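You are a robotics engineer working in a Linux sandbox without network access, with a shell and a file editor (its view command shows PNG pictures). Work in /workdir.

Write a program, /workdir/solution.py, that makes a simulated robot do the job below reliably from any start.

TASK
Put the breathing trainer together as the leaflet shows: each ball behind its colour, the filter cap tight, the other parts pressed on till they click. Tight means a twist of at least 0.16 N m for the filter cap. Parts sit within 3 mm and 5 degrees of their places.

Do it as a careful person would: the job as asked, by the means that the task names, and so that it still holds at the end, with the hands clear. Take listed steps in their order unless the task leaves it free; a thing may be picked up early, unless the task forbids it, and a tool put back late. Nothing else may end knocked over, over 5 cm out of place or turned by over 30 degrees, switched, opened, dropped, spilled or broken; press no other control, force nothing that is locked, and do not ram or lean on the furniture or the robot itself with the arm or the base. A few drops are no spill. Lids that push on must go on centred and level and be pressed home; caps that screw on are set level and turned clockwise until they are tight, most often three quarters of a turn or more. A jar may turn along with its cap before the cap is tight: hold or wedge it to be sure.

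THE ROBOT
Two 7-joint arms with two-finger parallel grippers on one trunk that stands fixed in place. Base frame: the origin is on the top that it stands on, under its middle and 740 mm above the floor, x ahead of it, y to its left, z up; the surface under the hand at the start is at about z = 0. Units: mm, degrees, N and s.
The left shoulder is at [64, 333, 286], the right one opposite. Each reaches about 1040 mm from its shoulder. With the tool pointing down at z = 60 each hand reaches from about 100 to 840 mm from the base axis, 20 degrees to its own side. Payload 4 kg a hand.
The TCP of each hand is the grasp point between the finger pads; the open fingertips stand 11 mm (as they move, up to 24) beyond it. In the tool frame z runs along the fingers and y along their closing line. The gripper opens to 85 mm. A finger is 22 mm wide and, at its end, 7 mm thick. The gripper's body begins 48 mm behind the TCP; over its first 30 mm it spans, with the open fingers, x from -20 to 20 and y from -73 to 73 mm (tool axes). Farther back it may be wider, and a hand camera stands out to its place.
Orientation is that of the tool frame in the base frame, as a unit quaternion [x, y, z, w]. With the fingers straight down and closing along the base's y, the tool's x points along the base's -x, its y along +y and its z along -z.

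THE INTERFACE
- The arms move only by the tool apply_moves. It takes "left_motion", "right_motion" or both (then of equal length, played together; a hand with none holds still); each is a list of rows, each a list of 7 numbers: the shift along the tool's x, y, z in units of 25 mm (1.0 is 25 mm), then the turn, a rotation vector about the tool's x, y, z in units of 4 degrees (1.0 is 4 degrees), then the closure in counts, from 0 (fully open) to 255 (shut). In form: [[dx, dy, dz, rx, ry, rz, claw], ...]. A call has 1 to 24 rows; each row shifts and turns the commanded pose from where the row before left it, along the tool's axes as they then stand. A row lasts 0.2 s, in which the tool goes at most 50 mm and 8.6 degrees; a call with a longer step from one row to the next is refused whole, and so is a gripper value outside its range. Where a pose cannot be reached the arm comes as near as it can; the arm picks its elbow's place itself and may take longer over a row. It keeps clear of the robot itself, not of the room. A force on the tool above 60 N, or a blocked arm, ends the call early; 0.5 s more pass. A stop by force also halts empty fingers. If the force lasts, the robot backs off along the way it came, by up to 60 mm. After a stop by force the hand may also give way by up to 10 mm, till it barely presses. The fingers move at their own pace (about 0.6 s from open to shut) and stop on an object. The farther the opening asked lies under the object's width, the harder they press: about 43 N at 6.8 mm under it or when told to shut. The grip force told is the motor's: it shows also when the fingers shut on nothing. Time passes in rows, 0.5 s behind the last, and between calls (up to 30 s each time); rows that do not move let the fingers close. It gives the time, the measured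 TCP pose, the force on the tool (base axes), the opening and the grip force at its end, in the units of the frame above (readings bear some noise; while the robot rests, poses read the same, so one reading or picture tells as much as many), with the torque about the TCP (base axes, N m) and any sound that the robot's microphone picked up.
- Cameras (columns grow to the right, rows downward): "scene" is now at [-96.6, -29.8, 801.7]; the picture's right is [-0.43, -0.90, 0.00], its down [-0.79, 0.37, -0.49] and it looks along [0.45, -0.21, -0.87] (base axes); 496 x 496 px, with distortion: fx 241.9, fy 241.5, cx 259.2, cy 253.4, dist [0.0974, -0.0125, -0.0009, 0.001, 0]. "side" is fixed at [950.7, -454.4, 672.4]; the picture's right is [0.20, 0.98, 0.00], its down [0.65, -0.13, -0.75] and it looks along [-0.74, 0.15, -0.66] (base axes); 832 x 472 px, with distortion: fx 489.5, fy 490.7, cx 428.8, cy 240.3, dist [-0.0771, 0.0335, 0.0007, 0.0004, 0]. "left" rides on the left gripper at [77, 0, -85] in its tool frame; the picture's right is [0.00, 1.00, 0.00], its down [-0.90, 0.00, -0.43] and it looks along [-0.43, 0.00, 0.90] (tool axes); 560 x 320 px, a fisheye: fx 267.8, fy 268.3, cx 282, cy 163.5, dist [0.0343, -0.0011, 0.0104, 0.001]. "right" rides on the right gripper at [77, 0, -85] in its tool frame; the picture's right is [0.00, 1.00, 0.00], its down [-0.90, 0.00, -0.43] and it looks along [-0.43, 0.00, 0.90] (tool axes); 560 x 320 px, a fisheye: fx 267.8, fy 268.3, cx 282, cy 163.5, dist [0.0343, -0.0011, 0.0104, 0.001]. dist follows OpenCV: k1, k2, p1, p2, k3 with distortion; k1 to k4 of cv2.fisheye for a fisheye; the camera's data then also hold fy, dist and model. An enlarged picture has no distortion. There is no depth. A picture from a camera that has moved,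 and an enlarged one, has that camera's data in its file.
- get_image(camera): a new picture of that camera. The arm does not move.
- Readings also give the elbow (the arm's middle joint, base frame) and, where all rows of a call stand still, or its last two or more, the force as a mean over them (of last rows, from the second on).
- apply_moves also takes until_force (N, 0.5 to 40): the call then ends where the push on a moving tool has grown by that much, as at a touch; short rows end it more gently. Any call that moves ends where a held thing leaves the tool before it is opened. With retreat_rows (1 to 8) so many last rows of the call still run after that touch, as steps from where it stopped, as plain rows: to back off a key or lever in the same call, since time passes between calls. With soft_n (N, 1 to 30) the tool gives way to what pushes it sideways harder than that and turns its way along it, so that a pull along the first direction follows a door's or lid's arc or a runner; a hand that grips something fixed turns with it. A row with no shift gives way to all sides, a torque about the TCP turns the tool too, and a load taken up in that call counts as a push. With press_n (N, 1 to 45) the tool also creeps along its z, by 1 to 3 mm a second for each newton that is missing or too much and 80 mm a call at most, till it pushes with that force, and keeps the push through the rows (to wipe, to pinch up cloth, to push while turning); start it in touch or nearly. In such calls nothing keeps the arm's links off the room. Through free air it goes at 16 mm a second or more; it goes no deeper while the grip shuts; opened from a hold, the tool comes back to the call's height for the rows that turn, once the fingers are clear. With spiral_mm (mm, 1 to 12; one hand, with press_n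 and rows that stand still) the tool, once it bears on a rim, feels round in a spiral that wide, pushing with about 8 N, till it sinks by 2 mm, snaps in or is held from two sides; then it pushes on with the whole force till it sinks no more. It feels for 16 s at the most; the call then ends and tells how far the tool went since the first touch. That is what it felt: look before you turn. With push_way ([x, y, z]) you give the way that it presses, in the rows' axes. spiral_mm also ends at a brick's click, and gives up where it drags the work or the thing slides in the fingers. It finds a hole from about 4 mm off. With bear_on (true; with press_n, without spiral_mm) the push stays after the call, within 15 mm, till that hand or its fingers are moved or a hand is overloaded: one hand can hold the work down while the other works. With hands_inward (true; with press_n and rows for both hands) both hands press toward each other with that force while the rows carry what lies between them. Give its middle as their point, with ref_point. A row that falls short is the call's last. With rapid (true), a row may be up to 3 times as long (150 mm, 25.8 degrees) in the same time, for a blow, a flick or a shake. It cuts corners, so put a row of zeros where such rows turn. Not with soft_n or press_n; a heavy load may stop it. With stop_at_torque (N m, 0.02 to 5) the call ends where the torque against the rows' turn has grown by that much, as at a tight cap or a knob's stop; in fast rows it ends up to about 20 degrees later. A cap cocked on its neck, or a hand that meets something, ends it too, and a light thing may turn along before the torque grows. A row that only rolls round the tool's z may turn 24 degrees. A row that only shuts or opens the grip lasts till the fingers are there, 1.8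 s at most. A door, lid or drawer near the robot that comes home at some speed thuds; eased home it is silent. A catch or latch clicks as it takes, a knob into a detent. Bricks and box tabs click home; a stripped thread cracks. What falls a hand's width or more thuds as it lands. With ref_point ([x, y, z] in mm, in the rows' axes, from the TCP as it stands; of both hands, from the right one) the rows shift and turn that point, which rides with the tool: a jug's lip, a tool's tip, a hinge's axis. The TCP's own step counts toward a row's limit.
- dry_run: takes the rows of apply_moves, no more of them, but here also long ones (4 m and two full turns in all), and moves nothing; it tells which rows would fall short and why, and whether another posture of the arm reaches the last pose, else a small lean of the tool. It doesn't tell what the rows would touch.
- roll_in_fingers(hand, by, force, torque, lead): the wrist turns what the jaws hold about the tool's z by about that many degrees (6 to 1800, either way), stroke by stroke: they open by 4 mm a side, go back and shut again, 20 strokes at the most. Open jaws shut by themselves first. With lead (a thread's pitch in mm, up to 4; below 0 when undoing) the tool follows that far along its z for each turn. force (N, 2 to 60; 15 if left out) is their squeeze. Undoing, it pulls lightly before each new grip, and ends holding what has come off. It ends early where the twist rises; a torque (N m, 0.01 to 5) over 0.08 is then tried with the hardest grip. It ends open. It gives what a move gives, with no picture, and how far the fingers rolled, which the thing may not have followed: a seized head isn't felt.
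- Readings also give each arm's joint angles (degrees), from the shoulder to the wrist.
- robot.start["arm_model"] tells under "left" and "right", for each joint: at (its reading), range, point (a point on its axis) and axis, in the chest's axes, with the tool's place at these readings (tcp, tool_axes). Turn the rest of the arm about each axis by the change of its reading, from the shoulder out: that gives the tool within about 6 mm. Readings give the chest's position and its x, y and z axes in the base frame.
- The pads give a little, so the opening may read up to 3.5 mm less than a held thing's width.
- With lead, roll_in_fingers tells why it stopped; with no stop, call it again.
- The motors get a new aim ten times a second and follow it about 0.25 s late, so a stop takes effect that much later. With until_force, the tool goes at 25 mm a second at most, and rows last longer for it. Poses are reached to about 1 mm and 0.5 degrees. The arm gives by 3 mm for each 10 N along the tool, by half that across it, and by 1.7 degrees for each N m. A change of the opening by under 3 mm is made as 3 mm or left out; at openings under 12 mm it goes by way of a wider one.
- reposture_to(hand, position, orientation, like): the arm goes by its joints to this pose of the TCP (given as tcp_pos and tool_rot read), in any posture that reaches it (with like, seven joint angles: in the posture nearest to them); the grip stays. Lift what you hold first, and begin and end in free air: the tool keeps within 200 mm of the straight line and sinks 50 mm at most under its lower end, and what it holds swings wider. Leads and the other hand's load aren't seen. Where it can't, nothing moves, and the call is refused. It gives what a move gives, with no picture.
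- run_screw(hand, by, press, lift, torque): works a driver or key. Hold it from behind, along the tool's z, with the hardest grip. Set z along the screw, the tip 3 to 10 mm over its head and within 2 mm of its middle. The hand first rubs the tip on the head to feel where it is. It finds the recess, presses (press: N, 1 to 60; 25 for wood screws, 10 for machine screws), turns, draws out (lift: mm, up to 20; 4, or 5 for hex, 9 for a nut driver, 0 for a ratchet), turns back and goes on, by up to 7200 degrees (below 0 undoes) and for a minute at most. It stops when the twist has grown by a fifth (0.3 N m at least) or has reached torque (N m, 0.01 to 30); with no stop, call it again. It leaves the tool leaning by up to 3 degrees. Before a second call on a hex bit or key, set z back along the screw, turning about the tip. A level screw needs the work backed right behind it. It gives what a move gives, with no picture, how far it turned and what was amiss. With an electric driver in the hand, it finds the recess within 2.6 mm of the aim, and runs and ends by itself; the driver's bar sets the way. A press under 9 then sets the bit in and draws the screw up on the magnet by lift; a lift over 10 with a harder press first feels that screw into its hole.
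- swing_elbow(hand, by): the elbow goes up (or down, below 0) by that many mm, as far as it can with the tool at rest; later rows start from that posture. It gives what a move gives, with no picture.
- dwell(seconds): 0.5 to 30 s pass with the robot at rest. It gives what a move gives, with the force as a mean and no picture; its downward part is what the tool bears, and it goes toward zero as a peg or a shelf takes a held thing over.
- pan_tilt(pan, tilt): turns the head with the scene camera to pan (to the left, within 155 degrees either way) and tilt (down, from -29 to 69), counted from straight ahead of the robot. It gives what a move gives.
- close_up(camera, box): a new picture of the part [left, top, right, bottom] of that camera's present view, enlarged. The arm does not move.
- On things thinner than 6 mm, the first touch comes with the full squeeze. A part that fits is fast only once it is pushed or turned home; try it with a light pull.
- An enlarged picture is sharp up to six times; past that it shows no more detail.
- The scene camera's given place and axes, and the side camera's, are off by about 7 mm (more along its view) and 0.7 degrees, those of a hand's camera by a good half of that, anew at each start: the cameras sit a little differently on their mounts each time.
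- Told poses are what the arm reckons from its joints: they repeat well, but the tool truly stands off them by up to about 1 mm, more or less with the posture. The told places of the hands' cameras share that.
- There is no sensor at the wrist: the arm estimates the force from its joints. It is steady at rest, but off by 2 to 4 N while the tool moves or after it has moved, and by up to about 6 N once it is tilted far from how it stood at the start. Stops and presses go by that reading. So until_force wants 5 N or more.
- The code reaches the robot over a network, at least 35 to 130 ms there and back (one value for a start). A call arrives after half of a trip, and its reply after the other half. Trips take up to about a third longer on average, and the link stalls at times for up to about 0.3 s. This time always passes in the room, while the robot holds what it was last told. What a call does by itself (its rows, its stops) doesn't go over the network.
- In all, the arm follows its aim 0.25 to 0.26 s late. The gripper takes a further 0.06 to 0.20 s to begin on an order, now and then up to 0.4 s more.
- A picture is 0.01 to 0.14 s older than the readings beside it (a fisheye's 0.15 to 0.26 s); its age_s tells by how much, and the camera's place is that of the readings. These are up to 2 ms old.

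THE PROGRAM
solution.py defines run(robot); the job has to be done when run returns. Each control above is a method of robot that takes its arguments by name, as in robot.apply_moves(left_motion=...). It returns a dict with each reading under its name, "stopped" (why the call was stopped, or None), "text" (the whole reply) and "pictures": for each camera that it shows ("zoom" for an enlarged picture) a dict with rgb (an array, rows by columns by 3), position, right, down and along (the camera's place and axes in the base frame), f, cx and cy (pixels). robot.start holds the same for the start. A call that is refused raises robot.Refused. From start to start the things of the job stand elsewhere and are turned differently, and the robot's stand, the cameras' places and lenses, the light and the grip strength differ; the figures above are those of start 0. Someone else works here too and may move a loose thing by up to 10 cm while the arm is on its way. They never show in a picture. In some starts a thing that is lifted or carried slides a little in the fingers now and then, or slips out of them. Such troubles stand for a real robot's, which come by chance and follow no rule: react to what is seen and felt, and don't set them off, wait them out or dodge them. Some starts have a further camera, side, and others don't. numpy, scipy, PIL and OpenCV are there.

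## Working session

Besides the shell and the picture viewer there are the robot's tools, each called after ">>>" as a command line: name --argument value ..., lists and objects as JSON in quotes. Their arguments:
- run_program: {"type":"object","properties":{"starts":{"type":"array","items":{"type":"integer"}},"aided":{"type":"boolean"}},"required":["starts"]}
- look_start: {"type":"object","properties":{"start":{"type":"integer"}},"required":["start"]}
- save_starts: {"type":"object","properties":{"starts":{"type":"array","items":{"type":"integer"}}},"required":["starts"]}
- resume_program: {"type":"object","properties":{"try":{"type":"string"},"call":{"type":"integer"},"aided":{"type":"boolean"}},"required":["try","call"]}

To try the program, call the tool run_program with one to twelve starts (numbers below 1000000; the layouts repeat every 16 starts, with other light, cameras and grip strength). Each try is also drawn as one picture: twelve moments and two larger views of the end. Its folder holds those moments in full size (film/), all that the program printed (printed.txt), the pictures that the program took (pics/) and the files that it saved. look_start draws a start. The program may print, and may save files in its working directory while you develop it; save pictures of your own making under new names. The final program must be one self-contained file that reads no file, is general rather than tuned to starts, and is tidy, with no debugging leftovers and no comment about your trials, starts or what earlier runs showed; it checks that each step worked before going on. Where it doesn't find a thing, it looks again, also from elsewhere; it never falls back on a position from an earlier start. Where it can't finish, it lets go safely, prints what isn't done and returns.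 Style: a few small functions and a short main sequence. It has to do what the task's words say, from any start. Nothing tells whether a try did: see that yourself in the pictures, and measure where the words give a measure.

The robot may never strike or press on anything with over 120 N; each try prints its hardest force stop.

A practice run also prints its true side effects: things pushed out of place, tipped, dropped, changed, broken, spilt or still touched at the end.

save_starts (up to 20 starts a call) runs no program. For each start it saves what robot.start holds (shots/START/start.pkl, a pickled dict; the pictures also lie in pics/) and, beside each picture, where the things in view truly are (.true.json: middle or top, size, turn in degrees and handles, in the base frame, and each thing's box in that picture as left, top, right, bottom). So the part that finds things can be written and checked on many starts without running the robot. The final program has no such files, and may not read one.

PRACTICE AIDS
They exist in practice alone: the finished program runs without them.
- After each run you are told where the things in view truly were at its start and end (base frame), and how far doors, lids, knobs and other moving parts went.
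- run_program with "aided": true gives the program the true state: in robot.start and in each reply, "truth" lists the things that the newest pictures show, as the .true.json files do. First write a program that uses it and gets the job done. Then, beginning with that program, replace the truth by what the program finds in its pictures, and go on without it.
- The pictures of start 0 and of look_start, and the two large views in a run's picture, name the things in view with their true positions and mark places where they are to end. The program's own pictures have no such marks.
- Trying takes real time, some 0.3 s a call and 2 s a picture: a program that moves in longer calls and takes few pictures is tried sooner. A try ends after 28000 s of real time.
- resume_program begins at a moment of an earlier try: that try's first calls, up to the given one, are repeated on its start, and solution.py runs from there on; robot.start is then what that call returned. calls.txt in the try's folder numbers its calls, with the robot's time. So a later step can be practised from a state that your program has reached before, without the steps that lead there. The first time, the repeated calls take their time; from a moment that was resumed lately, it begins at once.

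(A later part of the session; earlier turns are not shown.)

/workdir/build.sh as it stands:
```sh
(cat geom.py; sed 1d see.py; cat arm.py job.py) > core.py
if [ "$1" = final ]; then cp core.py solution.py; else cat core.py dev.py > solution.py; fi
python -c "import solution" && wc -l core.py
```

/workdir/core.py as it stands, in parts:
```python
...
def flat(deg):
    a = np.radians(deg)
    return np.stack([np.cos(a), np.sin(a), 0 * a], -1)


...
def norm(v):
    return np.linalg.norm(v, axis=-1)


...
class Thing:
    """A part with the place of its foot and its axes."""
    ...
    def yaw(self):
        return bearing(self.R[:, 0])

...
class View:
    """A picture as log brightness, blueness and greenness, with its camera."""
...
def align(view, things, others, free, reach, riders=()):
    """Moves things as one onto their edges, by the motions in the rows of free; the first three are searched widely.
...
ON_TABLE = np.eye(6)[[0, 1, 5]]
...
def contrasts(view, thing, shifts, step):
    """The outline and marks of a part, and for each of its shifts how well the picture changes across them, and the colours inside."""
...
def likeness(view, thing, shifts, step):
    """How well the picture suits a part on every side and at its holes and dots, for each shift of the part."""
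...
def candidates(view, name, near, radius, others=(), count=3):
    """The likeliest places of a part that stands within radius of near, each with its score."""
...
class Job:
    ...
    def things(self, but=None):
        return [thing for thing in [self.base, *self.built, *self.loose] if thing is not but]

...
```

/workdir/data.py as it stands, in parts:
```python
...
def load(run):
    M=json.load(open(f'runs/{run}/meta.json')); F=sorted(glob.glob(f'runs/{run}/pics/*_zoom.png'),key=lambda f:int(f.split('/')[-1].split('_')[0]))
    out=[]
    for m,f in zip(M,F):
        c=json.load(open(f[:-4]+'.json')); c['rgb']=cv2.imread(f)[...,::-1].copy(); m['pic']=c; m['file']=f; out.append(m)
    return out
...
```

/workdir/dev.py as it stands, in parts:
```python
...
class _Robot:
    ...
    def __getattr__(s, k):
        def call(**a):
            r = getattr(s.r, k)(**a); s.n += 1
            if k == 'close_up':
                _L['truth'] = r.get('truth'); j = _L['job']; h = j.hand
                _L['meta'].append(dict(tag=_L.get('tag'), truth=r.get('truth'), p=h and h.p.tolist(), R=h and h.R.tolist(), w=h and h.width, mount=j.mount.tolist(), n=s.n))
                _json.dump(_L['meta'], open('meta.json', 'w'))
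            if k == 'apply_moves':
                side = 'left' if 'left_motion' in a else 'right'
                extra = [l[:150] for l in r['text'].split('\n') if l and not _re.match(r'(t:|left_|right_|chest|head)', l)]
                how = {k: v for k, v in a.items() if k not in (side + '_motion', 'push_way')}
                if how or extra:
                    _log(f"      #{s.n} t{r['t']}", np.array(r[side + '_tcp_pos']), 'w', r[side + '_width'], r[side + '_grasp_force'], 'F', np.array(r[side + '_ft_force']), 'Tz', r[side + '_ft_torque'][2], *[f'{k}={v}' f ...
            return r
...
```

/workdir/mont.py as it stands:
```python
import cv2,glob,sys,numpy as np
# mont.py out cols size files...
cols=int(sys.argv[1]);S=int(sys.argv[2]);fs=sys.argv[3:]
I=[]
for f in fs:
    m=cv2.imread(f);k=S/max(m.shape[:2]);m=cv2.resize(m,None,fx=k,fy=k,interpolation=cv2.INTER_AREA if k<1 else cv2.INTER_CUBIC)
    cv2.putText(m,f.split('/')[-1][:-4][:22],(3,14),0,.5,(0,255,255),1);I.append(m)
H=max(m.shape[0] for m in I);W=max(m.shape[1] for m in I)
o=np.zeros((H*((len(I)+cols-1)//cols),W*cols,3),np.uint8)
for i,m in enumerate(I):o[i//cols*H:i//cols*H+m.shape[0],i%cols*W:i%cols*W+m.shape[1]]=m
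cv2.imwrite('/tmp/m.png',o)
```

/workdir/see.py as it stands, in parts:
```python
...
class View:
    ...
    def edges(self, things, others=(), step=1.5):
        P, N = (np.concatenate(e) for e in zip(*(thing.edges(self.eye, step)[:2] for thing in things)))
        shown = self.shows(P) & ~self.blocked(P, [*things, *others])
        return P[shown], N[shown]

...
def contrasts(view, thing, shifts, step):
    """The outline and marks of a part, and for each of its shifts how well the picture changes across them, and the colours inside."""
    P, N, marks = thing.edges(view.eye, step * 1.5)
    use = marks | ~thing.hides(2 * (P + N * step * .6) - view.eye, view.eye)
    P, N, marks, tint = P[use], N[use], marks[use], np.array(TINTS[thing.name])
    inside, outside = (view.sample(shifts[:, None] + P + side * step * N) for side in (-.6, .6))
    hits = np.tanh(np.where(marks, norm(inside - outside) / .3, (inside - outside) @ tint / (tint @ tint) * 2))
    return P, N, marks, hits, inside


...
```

```bash
cd /workdir && sed -i 's/(t:|left_|right_|chest|head)/(t:|left_|right_|chest|head|(left|right) joints allow)/' dev.py && cat runs/013_start17/log.txt | sed -e "s/\(right\|left\) joints allow a turn about the tool's z of: \[[^]]*\]//" | grep -v '^      #.*Tz [-0-9.]* *$' | cut -c1-200 | sed -n '50,400p'
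```

```text
      #79 t171.0 [ 319.7 -364.7   55.5] w 38.8 41.9 F [-1.6  2.5 19.7] Tz 0.09 press_n=20 stop_at_torque=0.3 
  TRAVEL MISS [ 320.2 -365.7   89.1] [ 319.5 -364.9   95.8] H152 L0
    #84 conf base 0.96 n192 [ 285.2 -311.1    0.1] -31.5 err[ 0.2 -0.1  0.1] tilt0
      #87 t188.2 [ 319.5 -365.4   56.1] w 38.4 33.4 F [-2.3  1.1 20.9] Tz 0.14 press_n=20 
      #88 t193.8 [ 319.4 -364.8   55. ] w 38.4 33.2 F [-2.9  1.1 17.9] Tz 0.14 press_n=20 stop_at_torque=0.3 
      #89 t197.8 [ 320.4 -365.    54. ] w 38.4 33.9 F [-0.8  2.3 18.7] Tz 0.11 press_n=20 stop_at_torque=0.3 
  TRAVEL MISS [ 320.2 -364.6   89.2] [ 320.  -365.3   94. ] H152 L0
    #94 conf base 0.97 n191 [ 285.1 -311.5    0. ] -31.8 err[0.1 0.5 0. ] tilt0
      #97 t214.4 [ 318.8 -365.5   53.7] w 38.8 37.7 F [-3.1  0.1 22.5] Tz 0.16 press_n=20 
      #98 t220.1 [ 319.8 -365.5   52.5] w 38.4 37.8 F [-1.3  1.2 19.5] Tz 0.24 press_n=20 stop_at_torque=0.3 
      #99 t224.0 [ 319.4 -365.2   51.7] w 38.4 37.9 F [ 0.2  3.1 18.5] Tz 0.1 press_n=20 stop_at_torque=0.3 
  TRAVEL MISS [ 319.6 -365.6   84.2] [ 319.6 -365.9   92.1] H152 L0
    #104 conf base 0.97 n188 [ 284.9 -312.    -0.1] -31.8 err[-0.1  0.  -0.1] tilt0
      #107 t241.2 [ 319.8 -366.4   52.1] w 38.8 41.8 F [-2.4 -0.3 21.5] Tz 0.1 press_n=20 
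      #108 t245.4 [ 318.9 -366.    51.3] w 38.8 42.1 F [0.1 1.1 1.7] Tz -0.01 press_n=20 stop_at_torque=0.3  stopped in row 15 (right hand): the torque grew by the amount asked; the commanded pose is 
      #109 t246.5 [ 319.3 -365.9   51.3] w 38.8 42.0 F [ 1.  -1.1 -0.1] Tz 0.08 press_n=20 stop_at_torque=0.3  stopped in row 3 (right hand): the torque grew by the amount asked; the commanded pose is
== tube #111 cpu 42
  plan tube H50 L10 -> H18 L10 cost 0.0
    #114 cand tube 0.36 [ 139.7 -163.5    0. ] 0 err[-24.3 -18.5  -0.5] tilt0
  plan tube H60 L5 -> H18 L5 cost 0.0
    #117 cand tube 0.46 [ 209.8 -110.3    0. ] 0 err[-0.2 -0.3 -0.5] tilt0
      #119 t259.3 [ 210.3 -109.2   99. ] w 48.8 0.0 F [0.2 0.  0.4] Tz 0.02 until_force=15 
    #121 conf tube 0.34 n140 [ 209.7 -110.7    0. ] 0.0 err[-0.3 -0.7 -0.5] tilt0
  plan tube H60 L5 -> H18 L5 cost 0.0
    #125 cand tube 0.49 [ 209.6 -110.4    0. ] 0 err[-0.4 -0.4 -0.5] tilt0
      #127 t266.6 [ 210.8 -108.5   98.9] w 48.8 0.2 F [ 0.3 -0.3  0.8] Tz 0.35 until_force=15 
    #129 conf tube 0.34 n139 [ 210.  -110.5    0. ] 0.0 err[-0.  -0.5 -0.5] tilt0
  plan tube H60 L5 -> H18 L5 cost 0.0
    #133 cand tube 0.46 [ 209.8 -110.1    0. ] 0 err[-0.2 -0.1 -0.5] tilt0
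      #135 t273.7 [ 210.2 -108.8   99.5] w 48.8 0.1 F [ 0.8 -0.1  0.7] Tz 0.18 until_force=15 
    #137 conf tube 0.35 n140 [ 210.1 -110.5    0. ] 0.0 err[ 0.1 -0.5 -0.5] tilt0
  plan tube H60 L5 -> H18 L5 cost 0.0
    #141 cand tube 0.43 [ 209.7 -110.3    0. ] 0 err[-0.3 -0.3 -0.5] tilt0
  plan tube H60 L5 -> H18 L5 cost 0.0
    #144 cand tube 0.45 [231.8 -13.1   0. ] 0 err[-0.2 -1.1 -0.5] tilt0
      #146 t283.6 [232.  -11.8  98.1] w 48.8 0.1 F [ 0.1 -0.5  0.2] Tz 0.18 until_force=15 
    #148 conf tube 0.37 n140 [232.  -13.3   0. ] 0.0 err[ 0.  -1.3 -0.5] tilt0
  plan tube H60 L5 -> H18 L5 cost 0.0
    #152 cand tube 0.46 [232.1 -13.    0. ] 0 err[ 0.1 -1.  -0.5] tilt0
      #154 t290.7 [233.2 -11.4 100.2] w 48.8 0.1 F [0.6 0.7 0.1] Tz 0.11 until_force=15 
    #156 conf tube 0.39 n140 [231.9 -13.3   0. ] 0.0 err[-0.1 -1.3 -0.5] tilt0
  plan tube H60 L5 -> H18 L5 cost 0.0
    #160 cand tube 0.46 [232.  -12.8   0. ] 0 err[-0.  -0.8 -0.5] tilt0
      #162 t298.1 [232.1 -11.8  98.8] w 48.8 0.1 F [ 0.5 -0.3  0.7] Tz 0.24 until_force=15 
    #164 conf tube 0.37 n137 [231.9 -13.    0. ] 0.0 err[-0.1 -1.  -0.5] tilt0
  plan tube H60 L5 -> H18 L5 cost 0.0
    #168 cand tube 0.46 [231.9 -13.    0. ] 0 err[-0.1 -1.  -0.5] tilt0
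      #170 t305.6 [232.3 -12.7  98.1] w 48.8 0.1 F [ 0.3 -1.  -0.1] Tz 0.14 until_force=15 
    #172 conf tube 0.40 n140 [232.1 -12.9   0. ] 0.0 err[ 0.1 -0.9 -0.5] tilt0
    inhand tube q0.53 fwd -0.6 side -0.4 z 0.5 pitch -0.2 err[-0.3  0.4  0.9] tilt1
    #176 conf base 0.89 n209 [ 280.8 -314.6   -0.1] -27.2 err[-0.2  0.4 -0.1] tilt0
    inhand tube q0.56 fwd 0.3 side 0.1 z 1.1 pitch -0.5 err[0.3 0.2 1.8] tilt1
    #179 conf base 0.90 n211 [ 280.6 -314.6   -0.4] -27.2 err[-0.4  0.4 -0.4] tilt0
  aim [ 241.1 -265.3  116.6]
      #181 t321.0 [ 241.6 -264.7  119.5] w 30.8 33.7 F [-0.6 -1.  13.8] Tz 0.18 press_n=12 
      #182 t322.4 [ 241.6 -264.5  118.7] w 30.8 33.5 F [-2.3  3.1 15.3] Tz 0.16 press_n=18  heard: snap
== tube #184 cpu 45
  TRAVEL MISS [ 386.  -313.8  375. ] [ 383.2 -314.6  376.2] H0 L9
    #187 cand tube 0.96 [ 161.7 -143.8    0. ] 0 err[-2.3  1.2 -0.5] tilt0
  plan tube H60 L5 -> H-27 L5 cost 0.5
    #190 cand tube 0.50 [ 164.2 -146.     0. ] 0 err[ 0.2 -1.  -0.5] tilt0
  plan tube H60 L5 -> H-27 L5 cost 0.6
    #193 cand tube 0.51 [ 163.9 -146.1    0. ] 0 err[-0.1 -1.1 -0.5] tilt0
      #195 t340.3 [ 165.  -145.3   98.8] w 48.0 0.1 F [ 0.4 -0.3  1. ] Tz 0.17 until_force=15 
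    #197 conf tube 0.51 n140 [ 164.3 -146.3    0. ] 0.0 err[ 0.3 -1.3 -0.5] tilt0
    inhand tube q0.57 fwd -0.8 side 0.2 z 2.1 pitch -0.4 err[ 0.3 -0.5  2.1] tilt1
    #202 conf base 0.86 n215 [ 280.6 -314.4   -0.2] -27.3 err[-0.4  0.6 -0.2] tilt0
  aim [ 278.6 -283.9  116.9]
      #204 t354.7 [ 278.9 -284.2  120.1] w 31.6 42.3 F [-1.2 -1.3 11.8] Tz 0.17 press_n=12 
      #205 t356.1 [ 279.  -284.1  119.9] w 31.6 42.3 F [-1.7 -2.1 18.3] Tz 0.17 press_n=18 
      #206 t357.5 [ 278.9 -284.2  118.7] w 31.6 42.3 F [-2.4 -1.7 27.4] Tz 0.21 press_n=26  heard: snap
== tube #208 cpu 46
    #211 cand tube 0.66 [ 207.4 -107.8    0. ] 0 err[-2.6  2.2 -0.5] tilt0
  plan tube H10 L0 -> H-27 L0 cost 0.0
    #214 cand tube 0.65 [ 209.6 -110.     0. ] 0 err[-0.4 -0.  -0.5] tilt0
  plan tube H10 L0 -> H-27 L0 cost 0.0
    #217 cand tube 0.55 [ 209.5 -110.     0. ] 0 err[-0.5 -0.  -0.5] tilt0
      #219 t374.6 [ 209.5 -109.6   97.4] w 48.4 0.1 F [ 1.4 -1.5 -0.1] Tz 0.19 until_force=15 
    #221 conf tube 0.65 n139 [ 209.6 -110.3    0. ] 0.0 err[-0.4 -0.3 -0.5] tilt0
    inhand tube q0.65 fwd 0.3 side 0.3 z -0.6 pitch 1.0 err[-0.8 -0.2 -0.3] tilt1
    #225 conf base 0.72 n209 [ 280.  -314.1   -0.3] -27.3 err[ 0.  -0.1 -0.3] tilt0
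  aim [ 315.2 -302.5  118.1]
      #227 t387.3 [ 316.1 -302.4  119.1] w 31.6 40.4 F [-0.2 -0.5  9.7] Tz 0.2 press_n=12 
      #228 t388.7 [ 316.4 -302.4  119. ] w 31.6 40.8 F [-1.3 -0.1 17.8] Tz 0.12 press_n=18 
      #229 t390.1 [ 317.  -302.6  118.8] w 31.6 40.7 F [-2.7 -0.7 23.7] Tz 0.14 press_n=26 
      #230 t391.6 [ 316.3 -302.8  116.8] w 31.6 41.2 F [-4.9 -4.3 33.7] Tz 0.24 press_n=35  heard: snap
== red ball #232 cpu 48
  plan red ball H70 L30 -> H-27 L30 cost 4.0
    #235 cand red ball 0.93 [ 147.9 -245.3    9.4] 0 err[-0.1 -0.3 -0.2] tilt0
      #237 t403.8 [ 151.3 -238.1   40.6] w 41.2 0.1 F [ 1.  -0.9 -0.2] Tz 0.11 until_force=15 
    #239 conf red ball 0.83 n31 [ 148.1 -246.6    9.4] 0.0 err[ 0.1 -1.6 -0.2] tilt0
    inhand red ball q0.97 fwd -1.0 side 0.4 z -0.2 pitch -0.1 err[-1.4  0.3  0. ] tilt2
    #244 conf base 0.76 n159 [ 280.6 -312.9   -0.1] -27.7 err[ 0.6  1.1 -0.1] tilt0
  aim [ 248.9 -266.4  153.4]
  ball inside True
== yellow ball #250 cpu 49
  plan yellow ball H90 L25 -> H-28 L25 cost 5.2
    #253 cand yellow ball 0.96 [  58.8 -202.5    9.4] 0 err[-0.2 -0.5 -0.2] tilt0
      #255 t430.4 [  58.5 -196.5   41. ] w 41.2 0.0 F [ 1.  -0.4 -0.3] Tz 0.0 until_force=15 
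    #257 conf yellow ball 0.89 n31 [  59.4 -203.7    9.4] 0.0 err[ 0.4 -1.7 -0.2] tilt0
    inhand yellow ball q0.89 fwd -0.6 side 0.5 z -0.3 pitch -0.4 err[-1.   0.2 -0.3] tilt0
    #262 conf base 0.83 n167 [ 280.5 -312.9   -0.2] -27.3 err[ 0.5  1.1 -0.2] tilt0
  aim [ 284.5 -285.2  153.9]
      #264 t445.0 [ 284.6 -284.7  153.7] w 38.4 0.1 F [-1.1 -1.8  1.5] Tz 0.1  heard: thud
  ball inside True
== green ball #268 cpu 49
  plan green ball H70 L30 -> H-57 L30 cost 4.0
    #271 cand green ball 0.73 [ 103.6 -224.2    9.4] 0 err[-0.4 -0.2 -0.2] tilt2
      #273 t458.1 [ 106.2 -216.6   40.5] w 41.2 0.1 F [ 1.2 -0.5  0.8] Tz -0.07 until_force=15 
    #275 conf green ball 0.62 n31 [ 103.8 -225.3    9.4] 0.0 err[-0.2 -1.3 -0.2] tilt2
    inhand green ball q0.96 fwd -1.2 side 0.5 z -0.7 pitch -0.1 err[-0.2  0.3 -0.1] tilt3
    #280 conf base 0.85 n170 [ 281.3 -313.4    0.1] -27.3 err[1.3 0.6 0.1] tilt0
  aim [ 321.  -308.6  154. ]
      #282 t472.2 [ 320.9 -308.7  153.3] w 38.4 0.0 F [-1.3 -1.4  2.3] Tz 0.13  heard: thud
  ball inside True
== pipe #286 cpu 50
  plan pipe H-10 L0 -> H-27 L0 cost 0.0
    #289 cand pipe 0.93 [ 400.9 -279.2    0. ] 0 err[-0.1 -0.2 -0.5] tilt0
      #291 t484.2 [ 400.3 -278.8   98.8] w 35.2 0.1 F [ 0.7 -0.5  1.6] Tz 0.24 until_force=15 
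    #293 conf pipe 0.60 n119 [ 400.6 -279.6    0. ] 0.0 err[-0.4 -0.6 -0.5] tilt0
    inhand pipe q0.73 fwd -0.5 side 1.1 z 0.8 pitch 0.3 err[-0.6 -0.1  0.5] tilt1
    #297 conf base 0.90 n85 [ 279.7 -313.5   -0.1] -27.1 err[-0.3  0.5 -0.1] tilt0
  aim [ 346.6 -317.3  118.3]
      #299 t495.4 [ 347.4 -317.1  120.3] w 18.8 42.7 F [-0.2 -0.7 11.8] Tz 0.23 press_n=12 
      #300 t496.8 [ 347.2 -318.   119.2] w 18.8 43.0 F [-2.2 -3.3 15.7] Tz 0.25 press_n=18  heard: snap
== bridge #302 cpu 50
  plan bridge H-63 L0 -> H-27 L0 cost 0.0
    #305 cand bridge 0.98 [ 552.8 -468.     0. ] -62 err[-0.2  1.   0.1] tilt0
      #307 t507.2 [ 551.7 -467.6   31.5] w 54.8 0.1 F [ 0.6 -1.2  0.7] Tz 0.22 until_force=15 
    #309 conf bridge 0.97 n101 [ 552.5 -468.2    0. ] -62.4 err[-0.5  0.8  0.1] tilt0
    inhand bridge q0.66 fwd 0.3 side -0.2 z -1.6 pitch -1.2 err[-0.7  1.   1.5] tilt1
    #313 conf base 0.95 n36 [ 280.8 -312.6   -0.1] -27.0 err[-0.2  0.4 -0.1] tilt0
  aim [ 292.2 -289.5  150.3]
      #315 t518.8 [ 292.5 -289.4  153. ] w 38.0 37.6 F [-0.6 -0.6  9.5] Tz -0.01 press_n=12 
      #316 t520.2 [ 292.7 -289.2  152.3] w 38.0 37.9 F [-3.4 -2.4 18.2] Tz 0.0 press_n=18 
      #317 t521.6 [ 292.6 -289.3  151.8] w 38.0 37.9 F [-5.2 -2.3 27.9] Tz 0.07 press_n=26  heard: snap
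== connector #319 cpu 51
  plan connector H20 L0 -> H63 L0 cost 0.0
    #322 cand connector 0.88 [ 447.9 -571.2    0. ] 0 err[-0.1 -0.2  0. ] tilt0
      #324 t532.6 [ 448.  -570.9   45.9] w 38.8 0.0 F [-0.7 -1.1  1. ] Tz 0.2 until_force=15 
    #326 conf connector 0.76 n86 [ 447.5 -571.3    0. ] 0.0 err[-0.5 -0.3  0. ] tilt0
    inhand connector q0.75 fwd 0.0 side 0.6 z -0.9 pitch 0.2 err[0.5 0.1 0.5] tilt0
    #330 conf base 0.95 n63 [ 280.9 -313.6   -0.1] -26.8 err[-0.1 -0.6 -0.1] tilt0
  aim [ 319.9 -363.7   99.2]
      #332 t544.6 [ 320.7 -363.4  105.4] w 22.4 37.0 F [-1.3  0.  11.8] Tz 0.33 press_n=12 
      #333 t546.0 [ 320.9 -363.3  104.6] w 22.4 37.8 F [-2.1  0.1 17.8] Tz 0.22 press_n=18 
      #334 t547.4 [ 320.9 -363.3  103.2] w 22.4 37.8 F [-3.2  0.  26.1] Tz 0.23 press_n=26 
      #335 t548.8 [ 321.  -363.3   99.3] w 22.4 37.8 F [-5.1 -0.5 34.4] Tz 0.15 press_n=35  heard: snap
== mouthpiece #337 cpu 52
  plan mouthpiece H-50 L15 -> H63 L15 cost 0.1
    #340 cand mouthpiece 0.94 [ 185.4 -472.1    0. ] 0 err[0.4 0.9 0.2] tilt0
      #342 t561.3 [ 187.8 -475.5   50.7] w 35.2 0.0 F [-0.7 -0.5  1.3] Tz 0.24 until_force=15 
    #344 conf mouthpiece 0.86 n85 [ 184.6 -472.4    0. ] 0.0 err[-0.4  0.6  0.2] tilt0
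    inhand mouthpiece q0.65 fwd 0.1 side 0.3 z -0.1 pitch 0.8 err[-0.6  0.1  0.4] tilt0
    #349 conf base 0.93 n43 [ 280.7 -313.8   -0.3] -26.4 err[-0.3  0.2 -0.3] tilt0
  aim [ 322.  -360.4  142.5]
      #351 t576.1 [ 322.3 -360.3  148.7] w 18.0 31.1 F [-0.4 -2.  11.1] Tz 0.03 press_n=12 
      #352 t577.5 [ 322.5 -360.1  147.7] w 18.0 31.8 F [-2.3 -1.9 18.6] Tz 0.01 press_n=18 
      #353 t578.9 [ 322.7 -359.8  146.6] w 18.0 31.9 F [-1.3 -1.2 26. ] Tz 0.15 press_n=26 
      #354 t580.3 [ 324.  -360.1  142.3] w 18.0 32.1 F [-2.5 -0.9 35.2] Tz 0.02 press_n=35  heard: snap
== dust cap #356 cpu 52
  plan dust cap H-50 L5 -> H24 L5 cost 0.0
    #360 cand dust cap 0.93 [ 310.8 -617.     0. ] 0 err[-0.2  0.  -0.5] tilt0
  plan dust cap H-50 L5 -> H24 L5 cost 0.0
    #363 cand dust cap 0.93 [ 311.  -616.9    0. ] 0 err[-0.   0.1 -0.5] tilt0
      #365 t597.5 [ 311.9 -618.5   27.5] w 40.4 0.0 F [ 0.3 -1.1  1. ] Tz 0.18 until_force=15 
    #367 conf dust cap 0.95 n46 [ 310.2 -617.     0. ] 0.0 err[-0.8  0.  -0.5] tilt0
    inhand dust cap q0.79 fwd -0.2 side 0.8 z 0.7 pitch -0.5 err[-0.6 -0.6 -1. ] tilt0
    #371 conf base 0.93 n55 [ 280.8 -313.9   -0.6] -26.1 err[-0.2  0.1 -0.6] tilt0
  aim [ 322.4 -362.9  140.7]
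      #373 t611.1 [ 323.2 -362.8  142.9] w 24.0 42.5 F [-1.6 -1.  12.7] Tz 0.16 press_n=12 
      #374 t612.5 [ 323.4 -362.8  142.7] w 24.0 42.3 F [-1.6 -1.5 17.6] Tz 0.17 press_n=18 
      #375 t614.0 [ 323.3 -362.8  141.7] w 24.0 42.3 F [-2.7 -1.9 26.8] Tz 0.22 press_n=26  heard: snap
END clicks 8 cpu 52.708726593
```

```bash
cd /workdir && ls runs/013_start17 runs/013_start17/pics | head -30; cat runs/013_start17/printed.txt
```

```text
runs/013_start17:
calls.txt
film
film.png
log.txt
meta.json
pics
printed.txt
solution.py

runs/013_start17/pics:
000_left.json
000_left.png
000_right.json
000_right.png
000_scene.json
000_scene.png
000_side.json
000_side.png
001_zoom.json
001_zoom.png
008_zoom.json
008_zoom.png
012_zoom.json
012_zoom.png
016_zoom.json
016_zoom.png
020_zoom.json
020_zoom.png
024_zoom.json
clicks 8
```

```bash
cd /workdir && python - <<'E'
import data
D=data.load('013_start17')
fs=[m['file'] for m in D if m['n'] in (114,117,121,144,148,190,197,214,221,176,187,211)]
print(' '.join(fs))
open('/tmp/fs','w').write(' '.join(fs))
E
python mont.py 4 400 $(cat /tmp/fs)
```

```text
runs/013_start17/pics/141_zoom.png runs/013_start17/pics/144_zoom.png runs/013_start17/pics/148_zoom.png runs/013_start17/pics/173_zoom.png runs/013_start17/pics/177_zoom.png runs/013_start17/pics/207_zoom.png runs/013_start17/pics/219_zoom.png runs/013_start17/pics/222_zoom.png runs/013_start17/pics/229_zoom.png runs/013_start17/pics/245_zoom.png runs/013_start17/pics/248_zoom.png runs/013_start17/pics/255_zoom.png
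```

View /tmp/m.png

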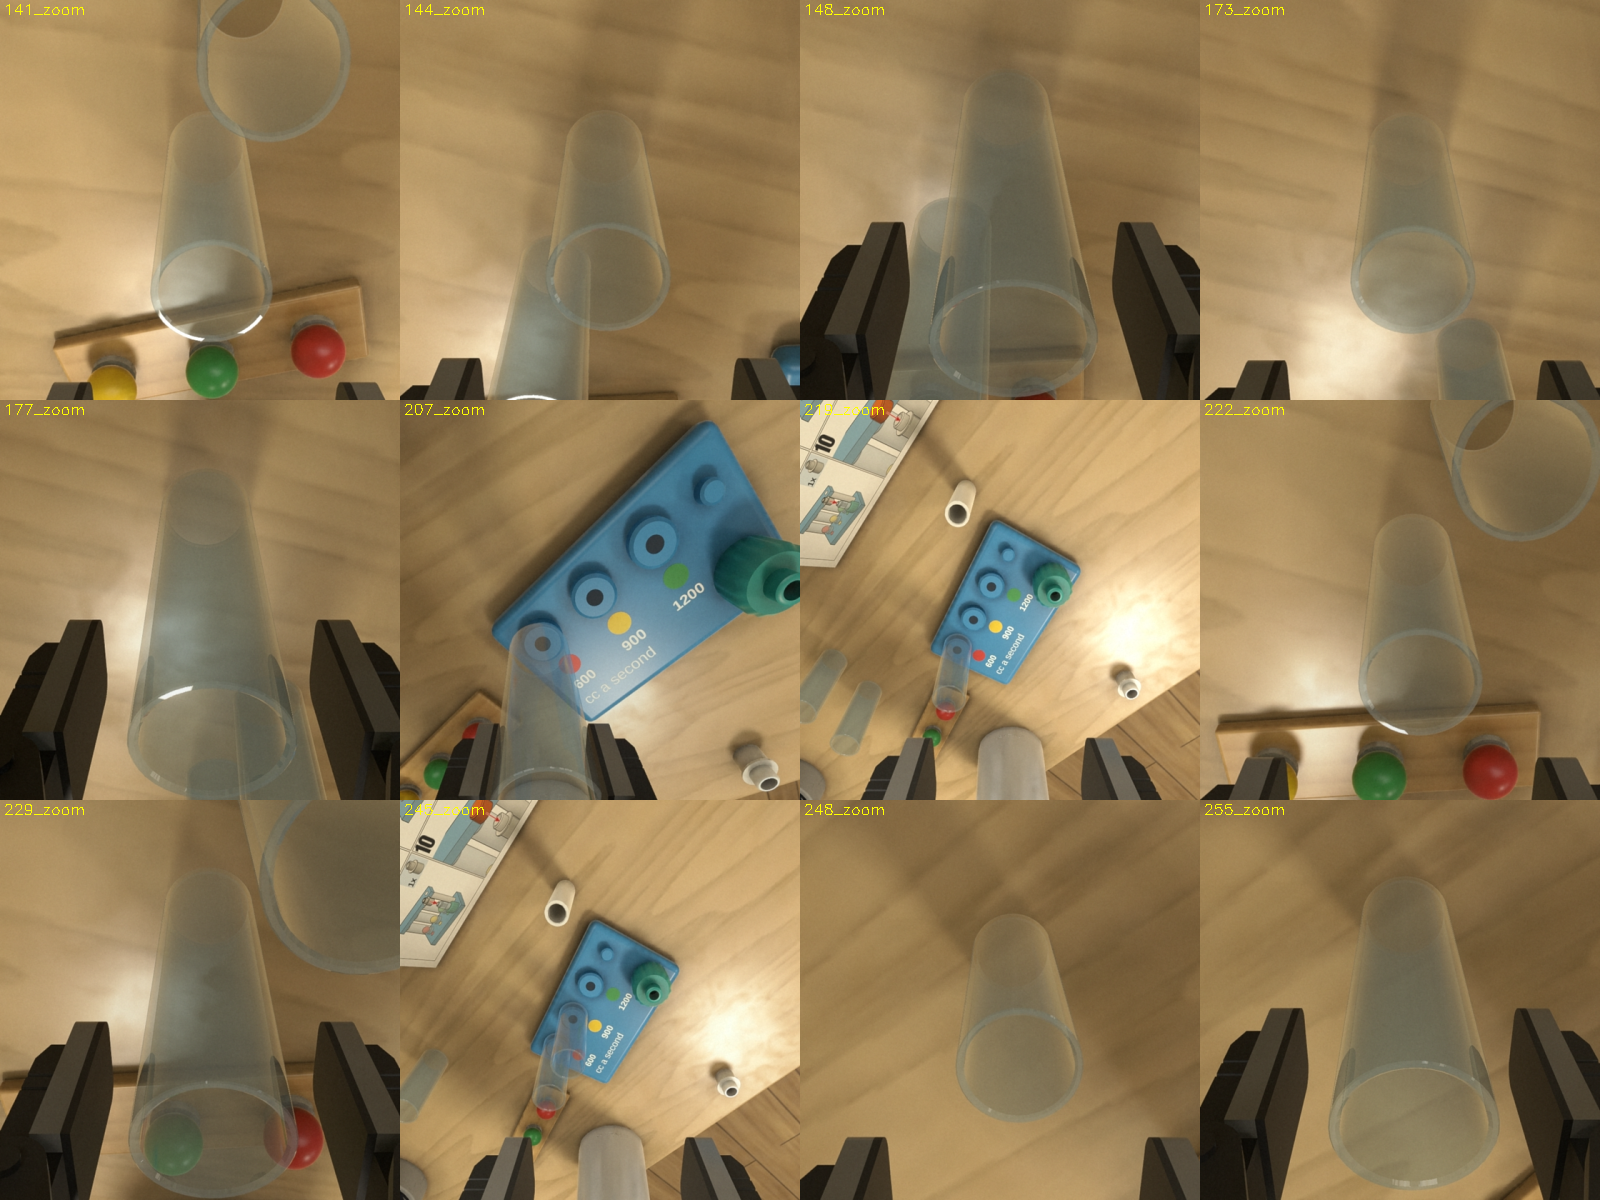

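View /workdir/runs/013_start17/film.png

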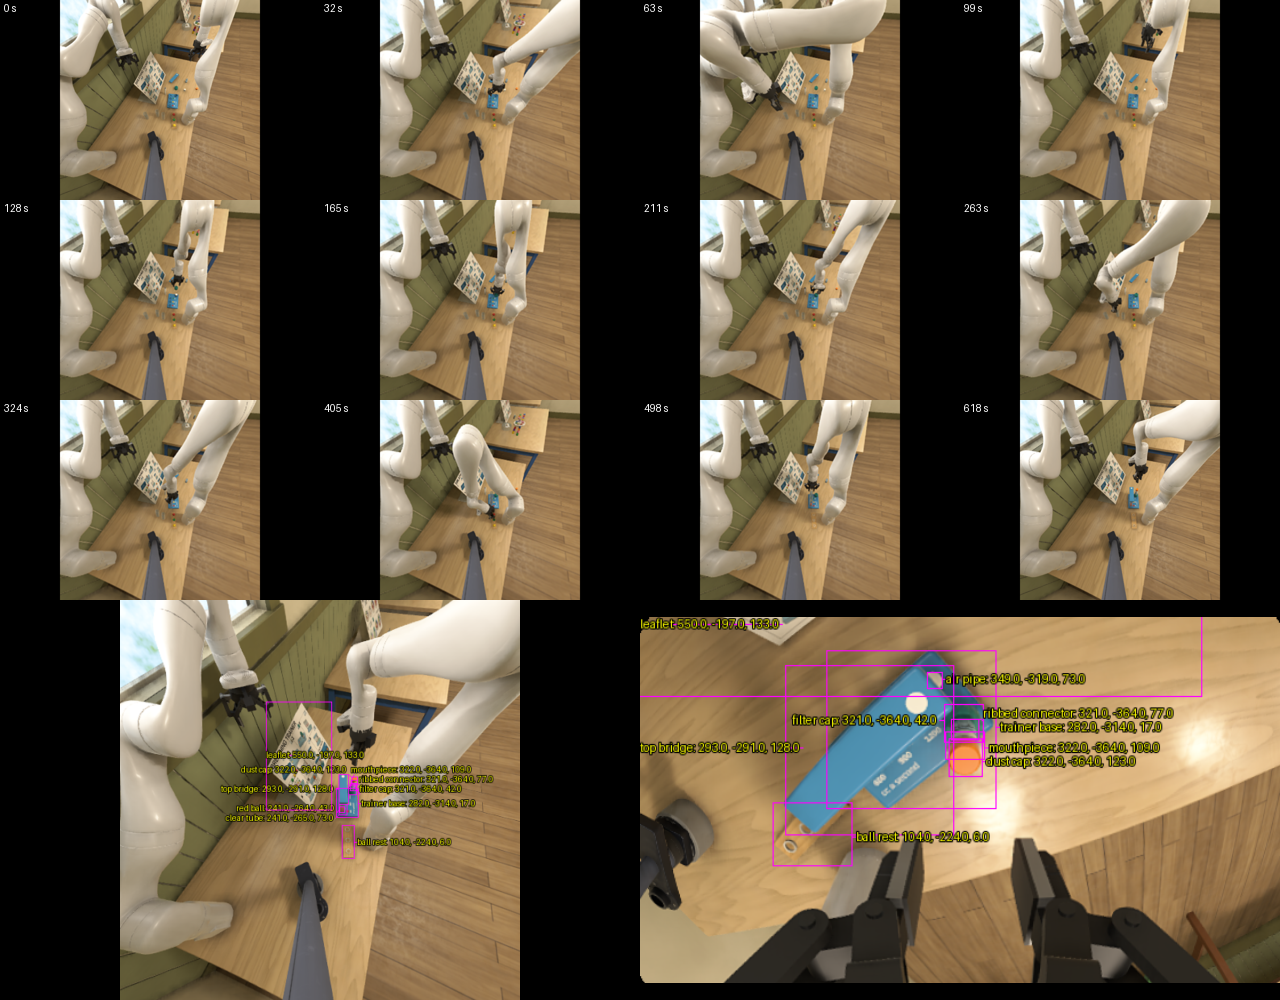

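```bash
cd /workdir && cat > /tmp/t1.py <<'E'
import sys; sys.path.insert(0,'/workdir')
import data,pickle,numpy as np
from core import *
import core
mounts=pickle.load(open('/tmp/mounts.pkl','rb'))
print(mounts.keys() if hasattr(mounts,'keys') else type(mounts))
rng=np.random.default_rng(0)
for run in data.RUNS+['013_start17']:
    D=data.load(run)
    for m in D:
        if not m.get('R') or m.get('tag')!='tube' or not m['truth']: continue
        mount=np.array(m['mount']) if 'mount' in m and any(m['mount']) else mounts[run]
        v=View(m['pic'],np.array(m['R']),mount)
        T=[Thing(t.name,t.p,t.yaw()) for t in data.things(m['truth']) if t.name=='tube' and t.p[2]<5]
        T=[t for t in T if norm((t.p-m['p'])[:2])<15 and m['p'][2]<200]
        for t in T:
            q=align(v,[t],[],ON_TABLE[:2]*5,4)
            out=[]
            for step in (2,3,4,5,6):
                P,N,mk,h,_=contrasts(v,t,np.zeros((1,3)),step)
                out.append(f'{h[0].mean():.2f}/{likeness(v,t,np.zeros((1,3)),step)[0]:.2f}')
            sh=flat(np.arange(0,360,30.))*10
            f=[f'{contrasts(v,t,sh,step)[3].mean(1).max():.2f}' for step in (2,4,6)]
            print(run,m['n'] if 'n' in m else '',int(m['p'][2]),f'q{q:.2f}',*out,'| off10',*f)
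E
python /tmp/t1.py
```

```text
dict_keys(['012_start1', '012_start3', '012_start4', '012_start6', '012_start10', '012_start13'])
013_start17 114 169 q0.67 0.44/0.27 0.68/0.67 0.75/0.66 0.78/0.66 0.75/0.41 | off10 0.38 0.54 0.60
013_start17 117 169 q0.74 0.46/0.43 0.67/0.72 0.64/0.61 0.61/0.57 0.65/0.64 | off10 0.24 0.41 0.53
013_start17 121 99 q0.63 0.34/0.30 0.49/0.43 0.51/0.40 0.55/0.39 0.57/0.51 | off10 0.48 0.60 0.68
013_start17 125 169 q0.71 0.47/0.43 0.66/0.70 0.63/0.57 0.62/0.59 0.64/0.62 | off10 0.24 0.41 0.54
013_start17 129 99 q0.64 0.33/0.30 0.46/0.39 0.46/0.37 0.50/0.37 0.50/0.38 | off10 0.47 0.62 0.68
013_start17 133 168 q0.73 0.46/0.40 0.65/0.71 0.63/0.59 0.61/0.57 0.64/0.63 | off10 0.25 0.40 0.53
013_start17 137 99 q0.63 0.34/0.31 0.49/0.38 0.51/0.40 0.54/0.39 0.55/0.47 | off10 0.49 0.60 0.73
013_start17 141 169 q0.73 0.45/0.37 0.64/0.70 0.62/0.58 0.62/0.58 0.64/0.63 | off10 0.26 0.40 0.55
013_start17 144 169 q0.56 0.44/0.46 0.63/0.69 0.73/0.74 0.73/0.73 0.76/0.73 | off10 0.25 0.46 0.60
013_start17 148 98 q0.54 0.36/0.38 0.61/0.65 0.67/0.70 0.80/0.80 0.87/0.84 | off10 0.38 0.55 0.67
013_start17 152 168 q0.57 0.41/0.44 0.63/0.69 0.73/0.74 0.73/0.72 0.76/0.75 | off10 0.25 0.46 0.62
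013_start17 156 100 q0.52 0.38/0.42 0.60/0.67 0.69/0.75 0.82/0.85 0.91/0.91 | off10 0.37 0.54 0.66
013_start17 160 168 q0.56 0.41/0.44 0.63/0.70 0.73/0.75 0.73/0.72 0.76/0.76 | off10 0.25 0.44 0.60
013_start17 164 99 q0.56 0.35/0.38 0.57/0.60 0.62/0.67 0.75/0.76 0.87/0.85 | off10 0.37 0.54 0.68
013_start17 168 169 q0.56 0.41/0.43 0.63/0.68 0.72/0.73 0.73/0.73 0.76/0.75 | off10 0.26 0.45 0.62
013_start17 172 98 q0.56 0.40/0.45 0.65/0.69 0.68/0.72 0.81/0.82 0.88/0.86 | off10 0.38 0.55 0.68
013_start17 190 169 q0.73 0.47/0.40 0.72/0.79 0.79/0.82 0.77/0.80 0.77/0.79 | off10 0.27 0.35 0.49
013_start17 193 169 q0.71 0.48/0.42 0.72/0.79 0.81/0.84 0.79/0.83 0.84/0.86 | off10 0.23 0.39 0.46
013_start17 197 99 q0.65 0.49/0.54 0.71/0.78 0.74/0.79 0.81/0.86 0.75/0.81 | off10 0.42 0.60 0.74
013_start17 214 168 q0.70 0.67/0.59 0.86/0.88 0.97/0.97 0.97/0.96 0.97/0.97 | off10 0.39 0.47 0.51
013_start17 217 168 q0.72 0.63/0.55 0.85/0.88 0.97/0.97 0.97/0.97 0.97/0.97 | off10 0.37 0.46 0.52
013_start17 221 97 q0.72 0.66/0.67 0.92/0.94 0.98/0.99 0.99/0.99 0.99/0.99 | off10 0.48 0.64 0.74
```

```bash
cd /workdir && cat > /tmp/t2.py <<'E'
import sys; sys.path.insert(0,'/workdir')
import data,pickle,numpy as np
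from core import *
from multiprocessing import Pool
mounts=pickle.load(open('/tmp/mounts.pkl','rb'))
def f(run):
    D=data.load(run); out=[]
    for m in D:
        if not m.get('R') or not m['truth'] or m['p'][2]<280: continue
        mount=np.array(m['mount']) if 'mount' in m and any(m['mount']) else mounts.get(run)
        if mount is None: continue
        v=View(m['pic'],np.array(m['R']),mount)
        T=data.things(m['truth'])
        oth=[t for t in T if t.name!='tube' or t.p[2]>5]
        for s,t in candidates(v,'tube',v.eye,600,oth,count=5):
            d=min([norm((t.p-u.p)[:2]) for u in T if u.name=='tube']+[999])
            out.append((run,m['file'][-12:-9],d,*[likeness(v,t,np.zeros((1,3)),st)[0] for st in (2.1,3,3.5,4)]))
    return out
R=sum(Pool(7).map(f,data.RUNS+['013_start17']),[])
A=np.array([r[2:] for r in R])
np.set_printoptions(precision=2,suppress=True,linewidth=150)
print('true',(A[:,0]<5).sum()); print(np.percentile(A[A[:,0]<5,1:],[10,25,50,75],axis=0))
F=[r for r in R if r[2]>=5 and max(r[3:])>.45]
for r in F: print(r[0],r[1],np.array(r[2:]))
E
nproc; time python /tmp/t2.py
```

```text
2
true 51
[[0.34 0.35 0.35 0.35]
 [0.43 0.48 0.44 0.49]
 [0.74 0.82 0.84 0.86]
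 [0.89 0.93 0.94 0.95]]
012_start1 002 [10.78  0.91  0.95  0.97  0.97]
012_start1 002 [13.62  0.88  0.92  0.93  0.92]
012_start1 002 [9.51 0.88 0.94 0.96 0.97]
012_start3 002 [20.27  0.77  0.85  0.87  0.88]
012_start3 002 [17.59  0.67  0.78  0.79  0.79]
012_start3 032 [29.27  0.44  0.46  0.46  0.46]
012_start4 050 [217.09   0.33   0.39   0.43   0.46]
012_start6 002 [18.2   0.73  0.81  0.83  0.84]
012_start6 002 [15.5   0.72  0.82  0.85  0.85]
012_start6 002 [390.76   0.45   0.48   0.47   0.48]
012_start6 035 [13.31  0.4   0.45  0.47  0.56]
013_start17 028 [191.91   0.36   0.44   0.47   0.51]
013_start17 219 [29.91  0.41  0.42  0.43  0.45]
013_start17 219 [25.25  0.38  0.46  0.5   0.5 ]
013_start17 245 [178.88   0.4    0.47   0.49   0.47]
real	0m31.292s
user	0m56.478s
sys	0m2.903s
```

```bash
cd /workdir && python - <<'E'
s=open('see.py').read()
s=s.replace("""    P, N, marks = thing.edges(view.eye, step * 1.5)
    use =""","""    step = max(step, 3.3) if thing.name == 'tube' else step  # clear plastic shows its tint only some way in
    P, N, marks = thing.edges(view.eye, step * 1.5)
    use =""")
open('see.py','w').write(s)
E
sh build.sh
```

```text
858 core.py
```

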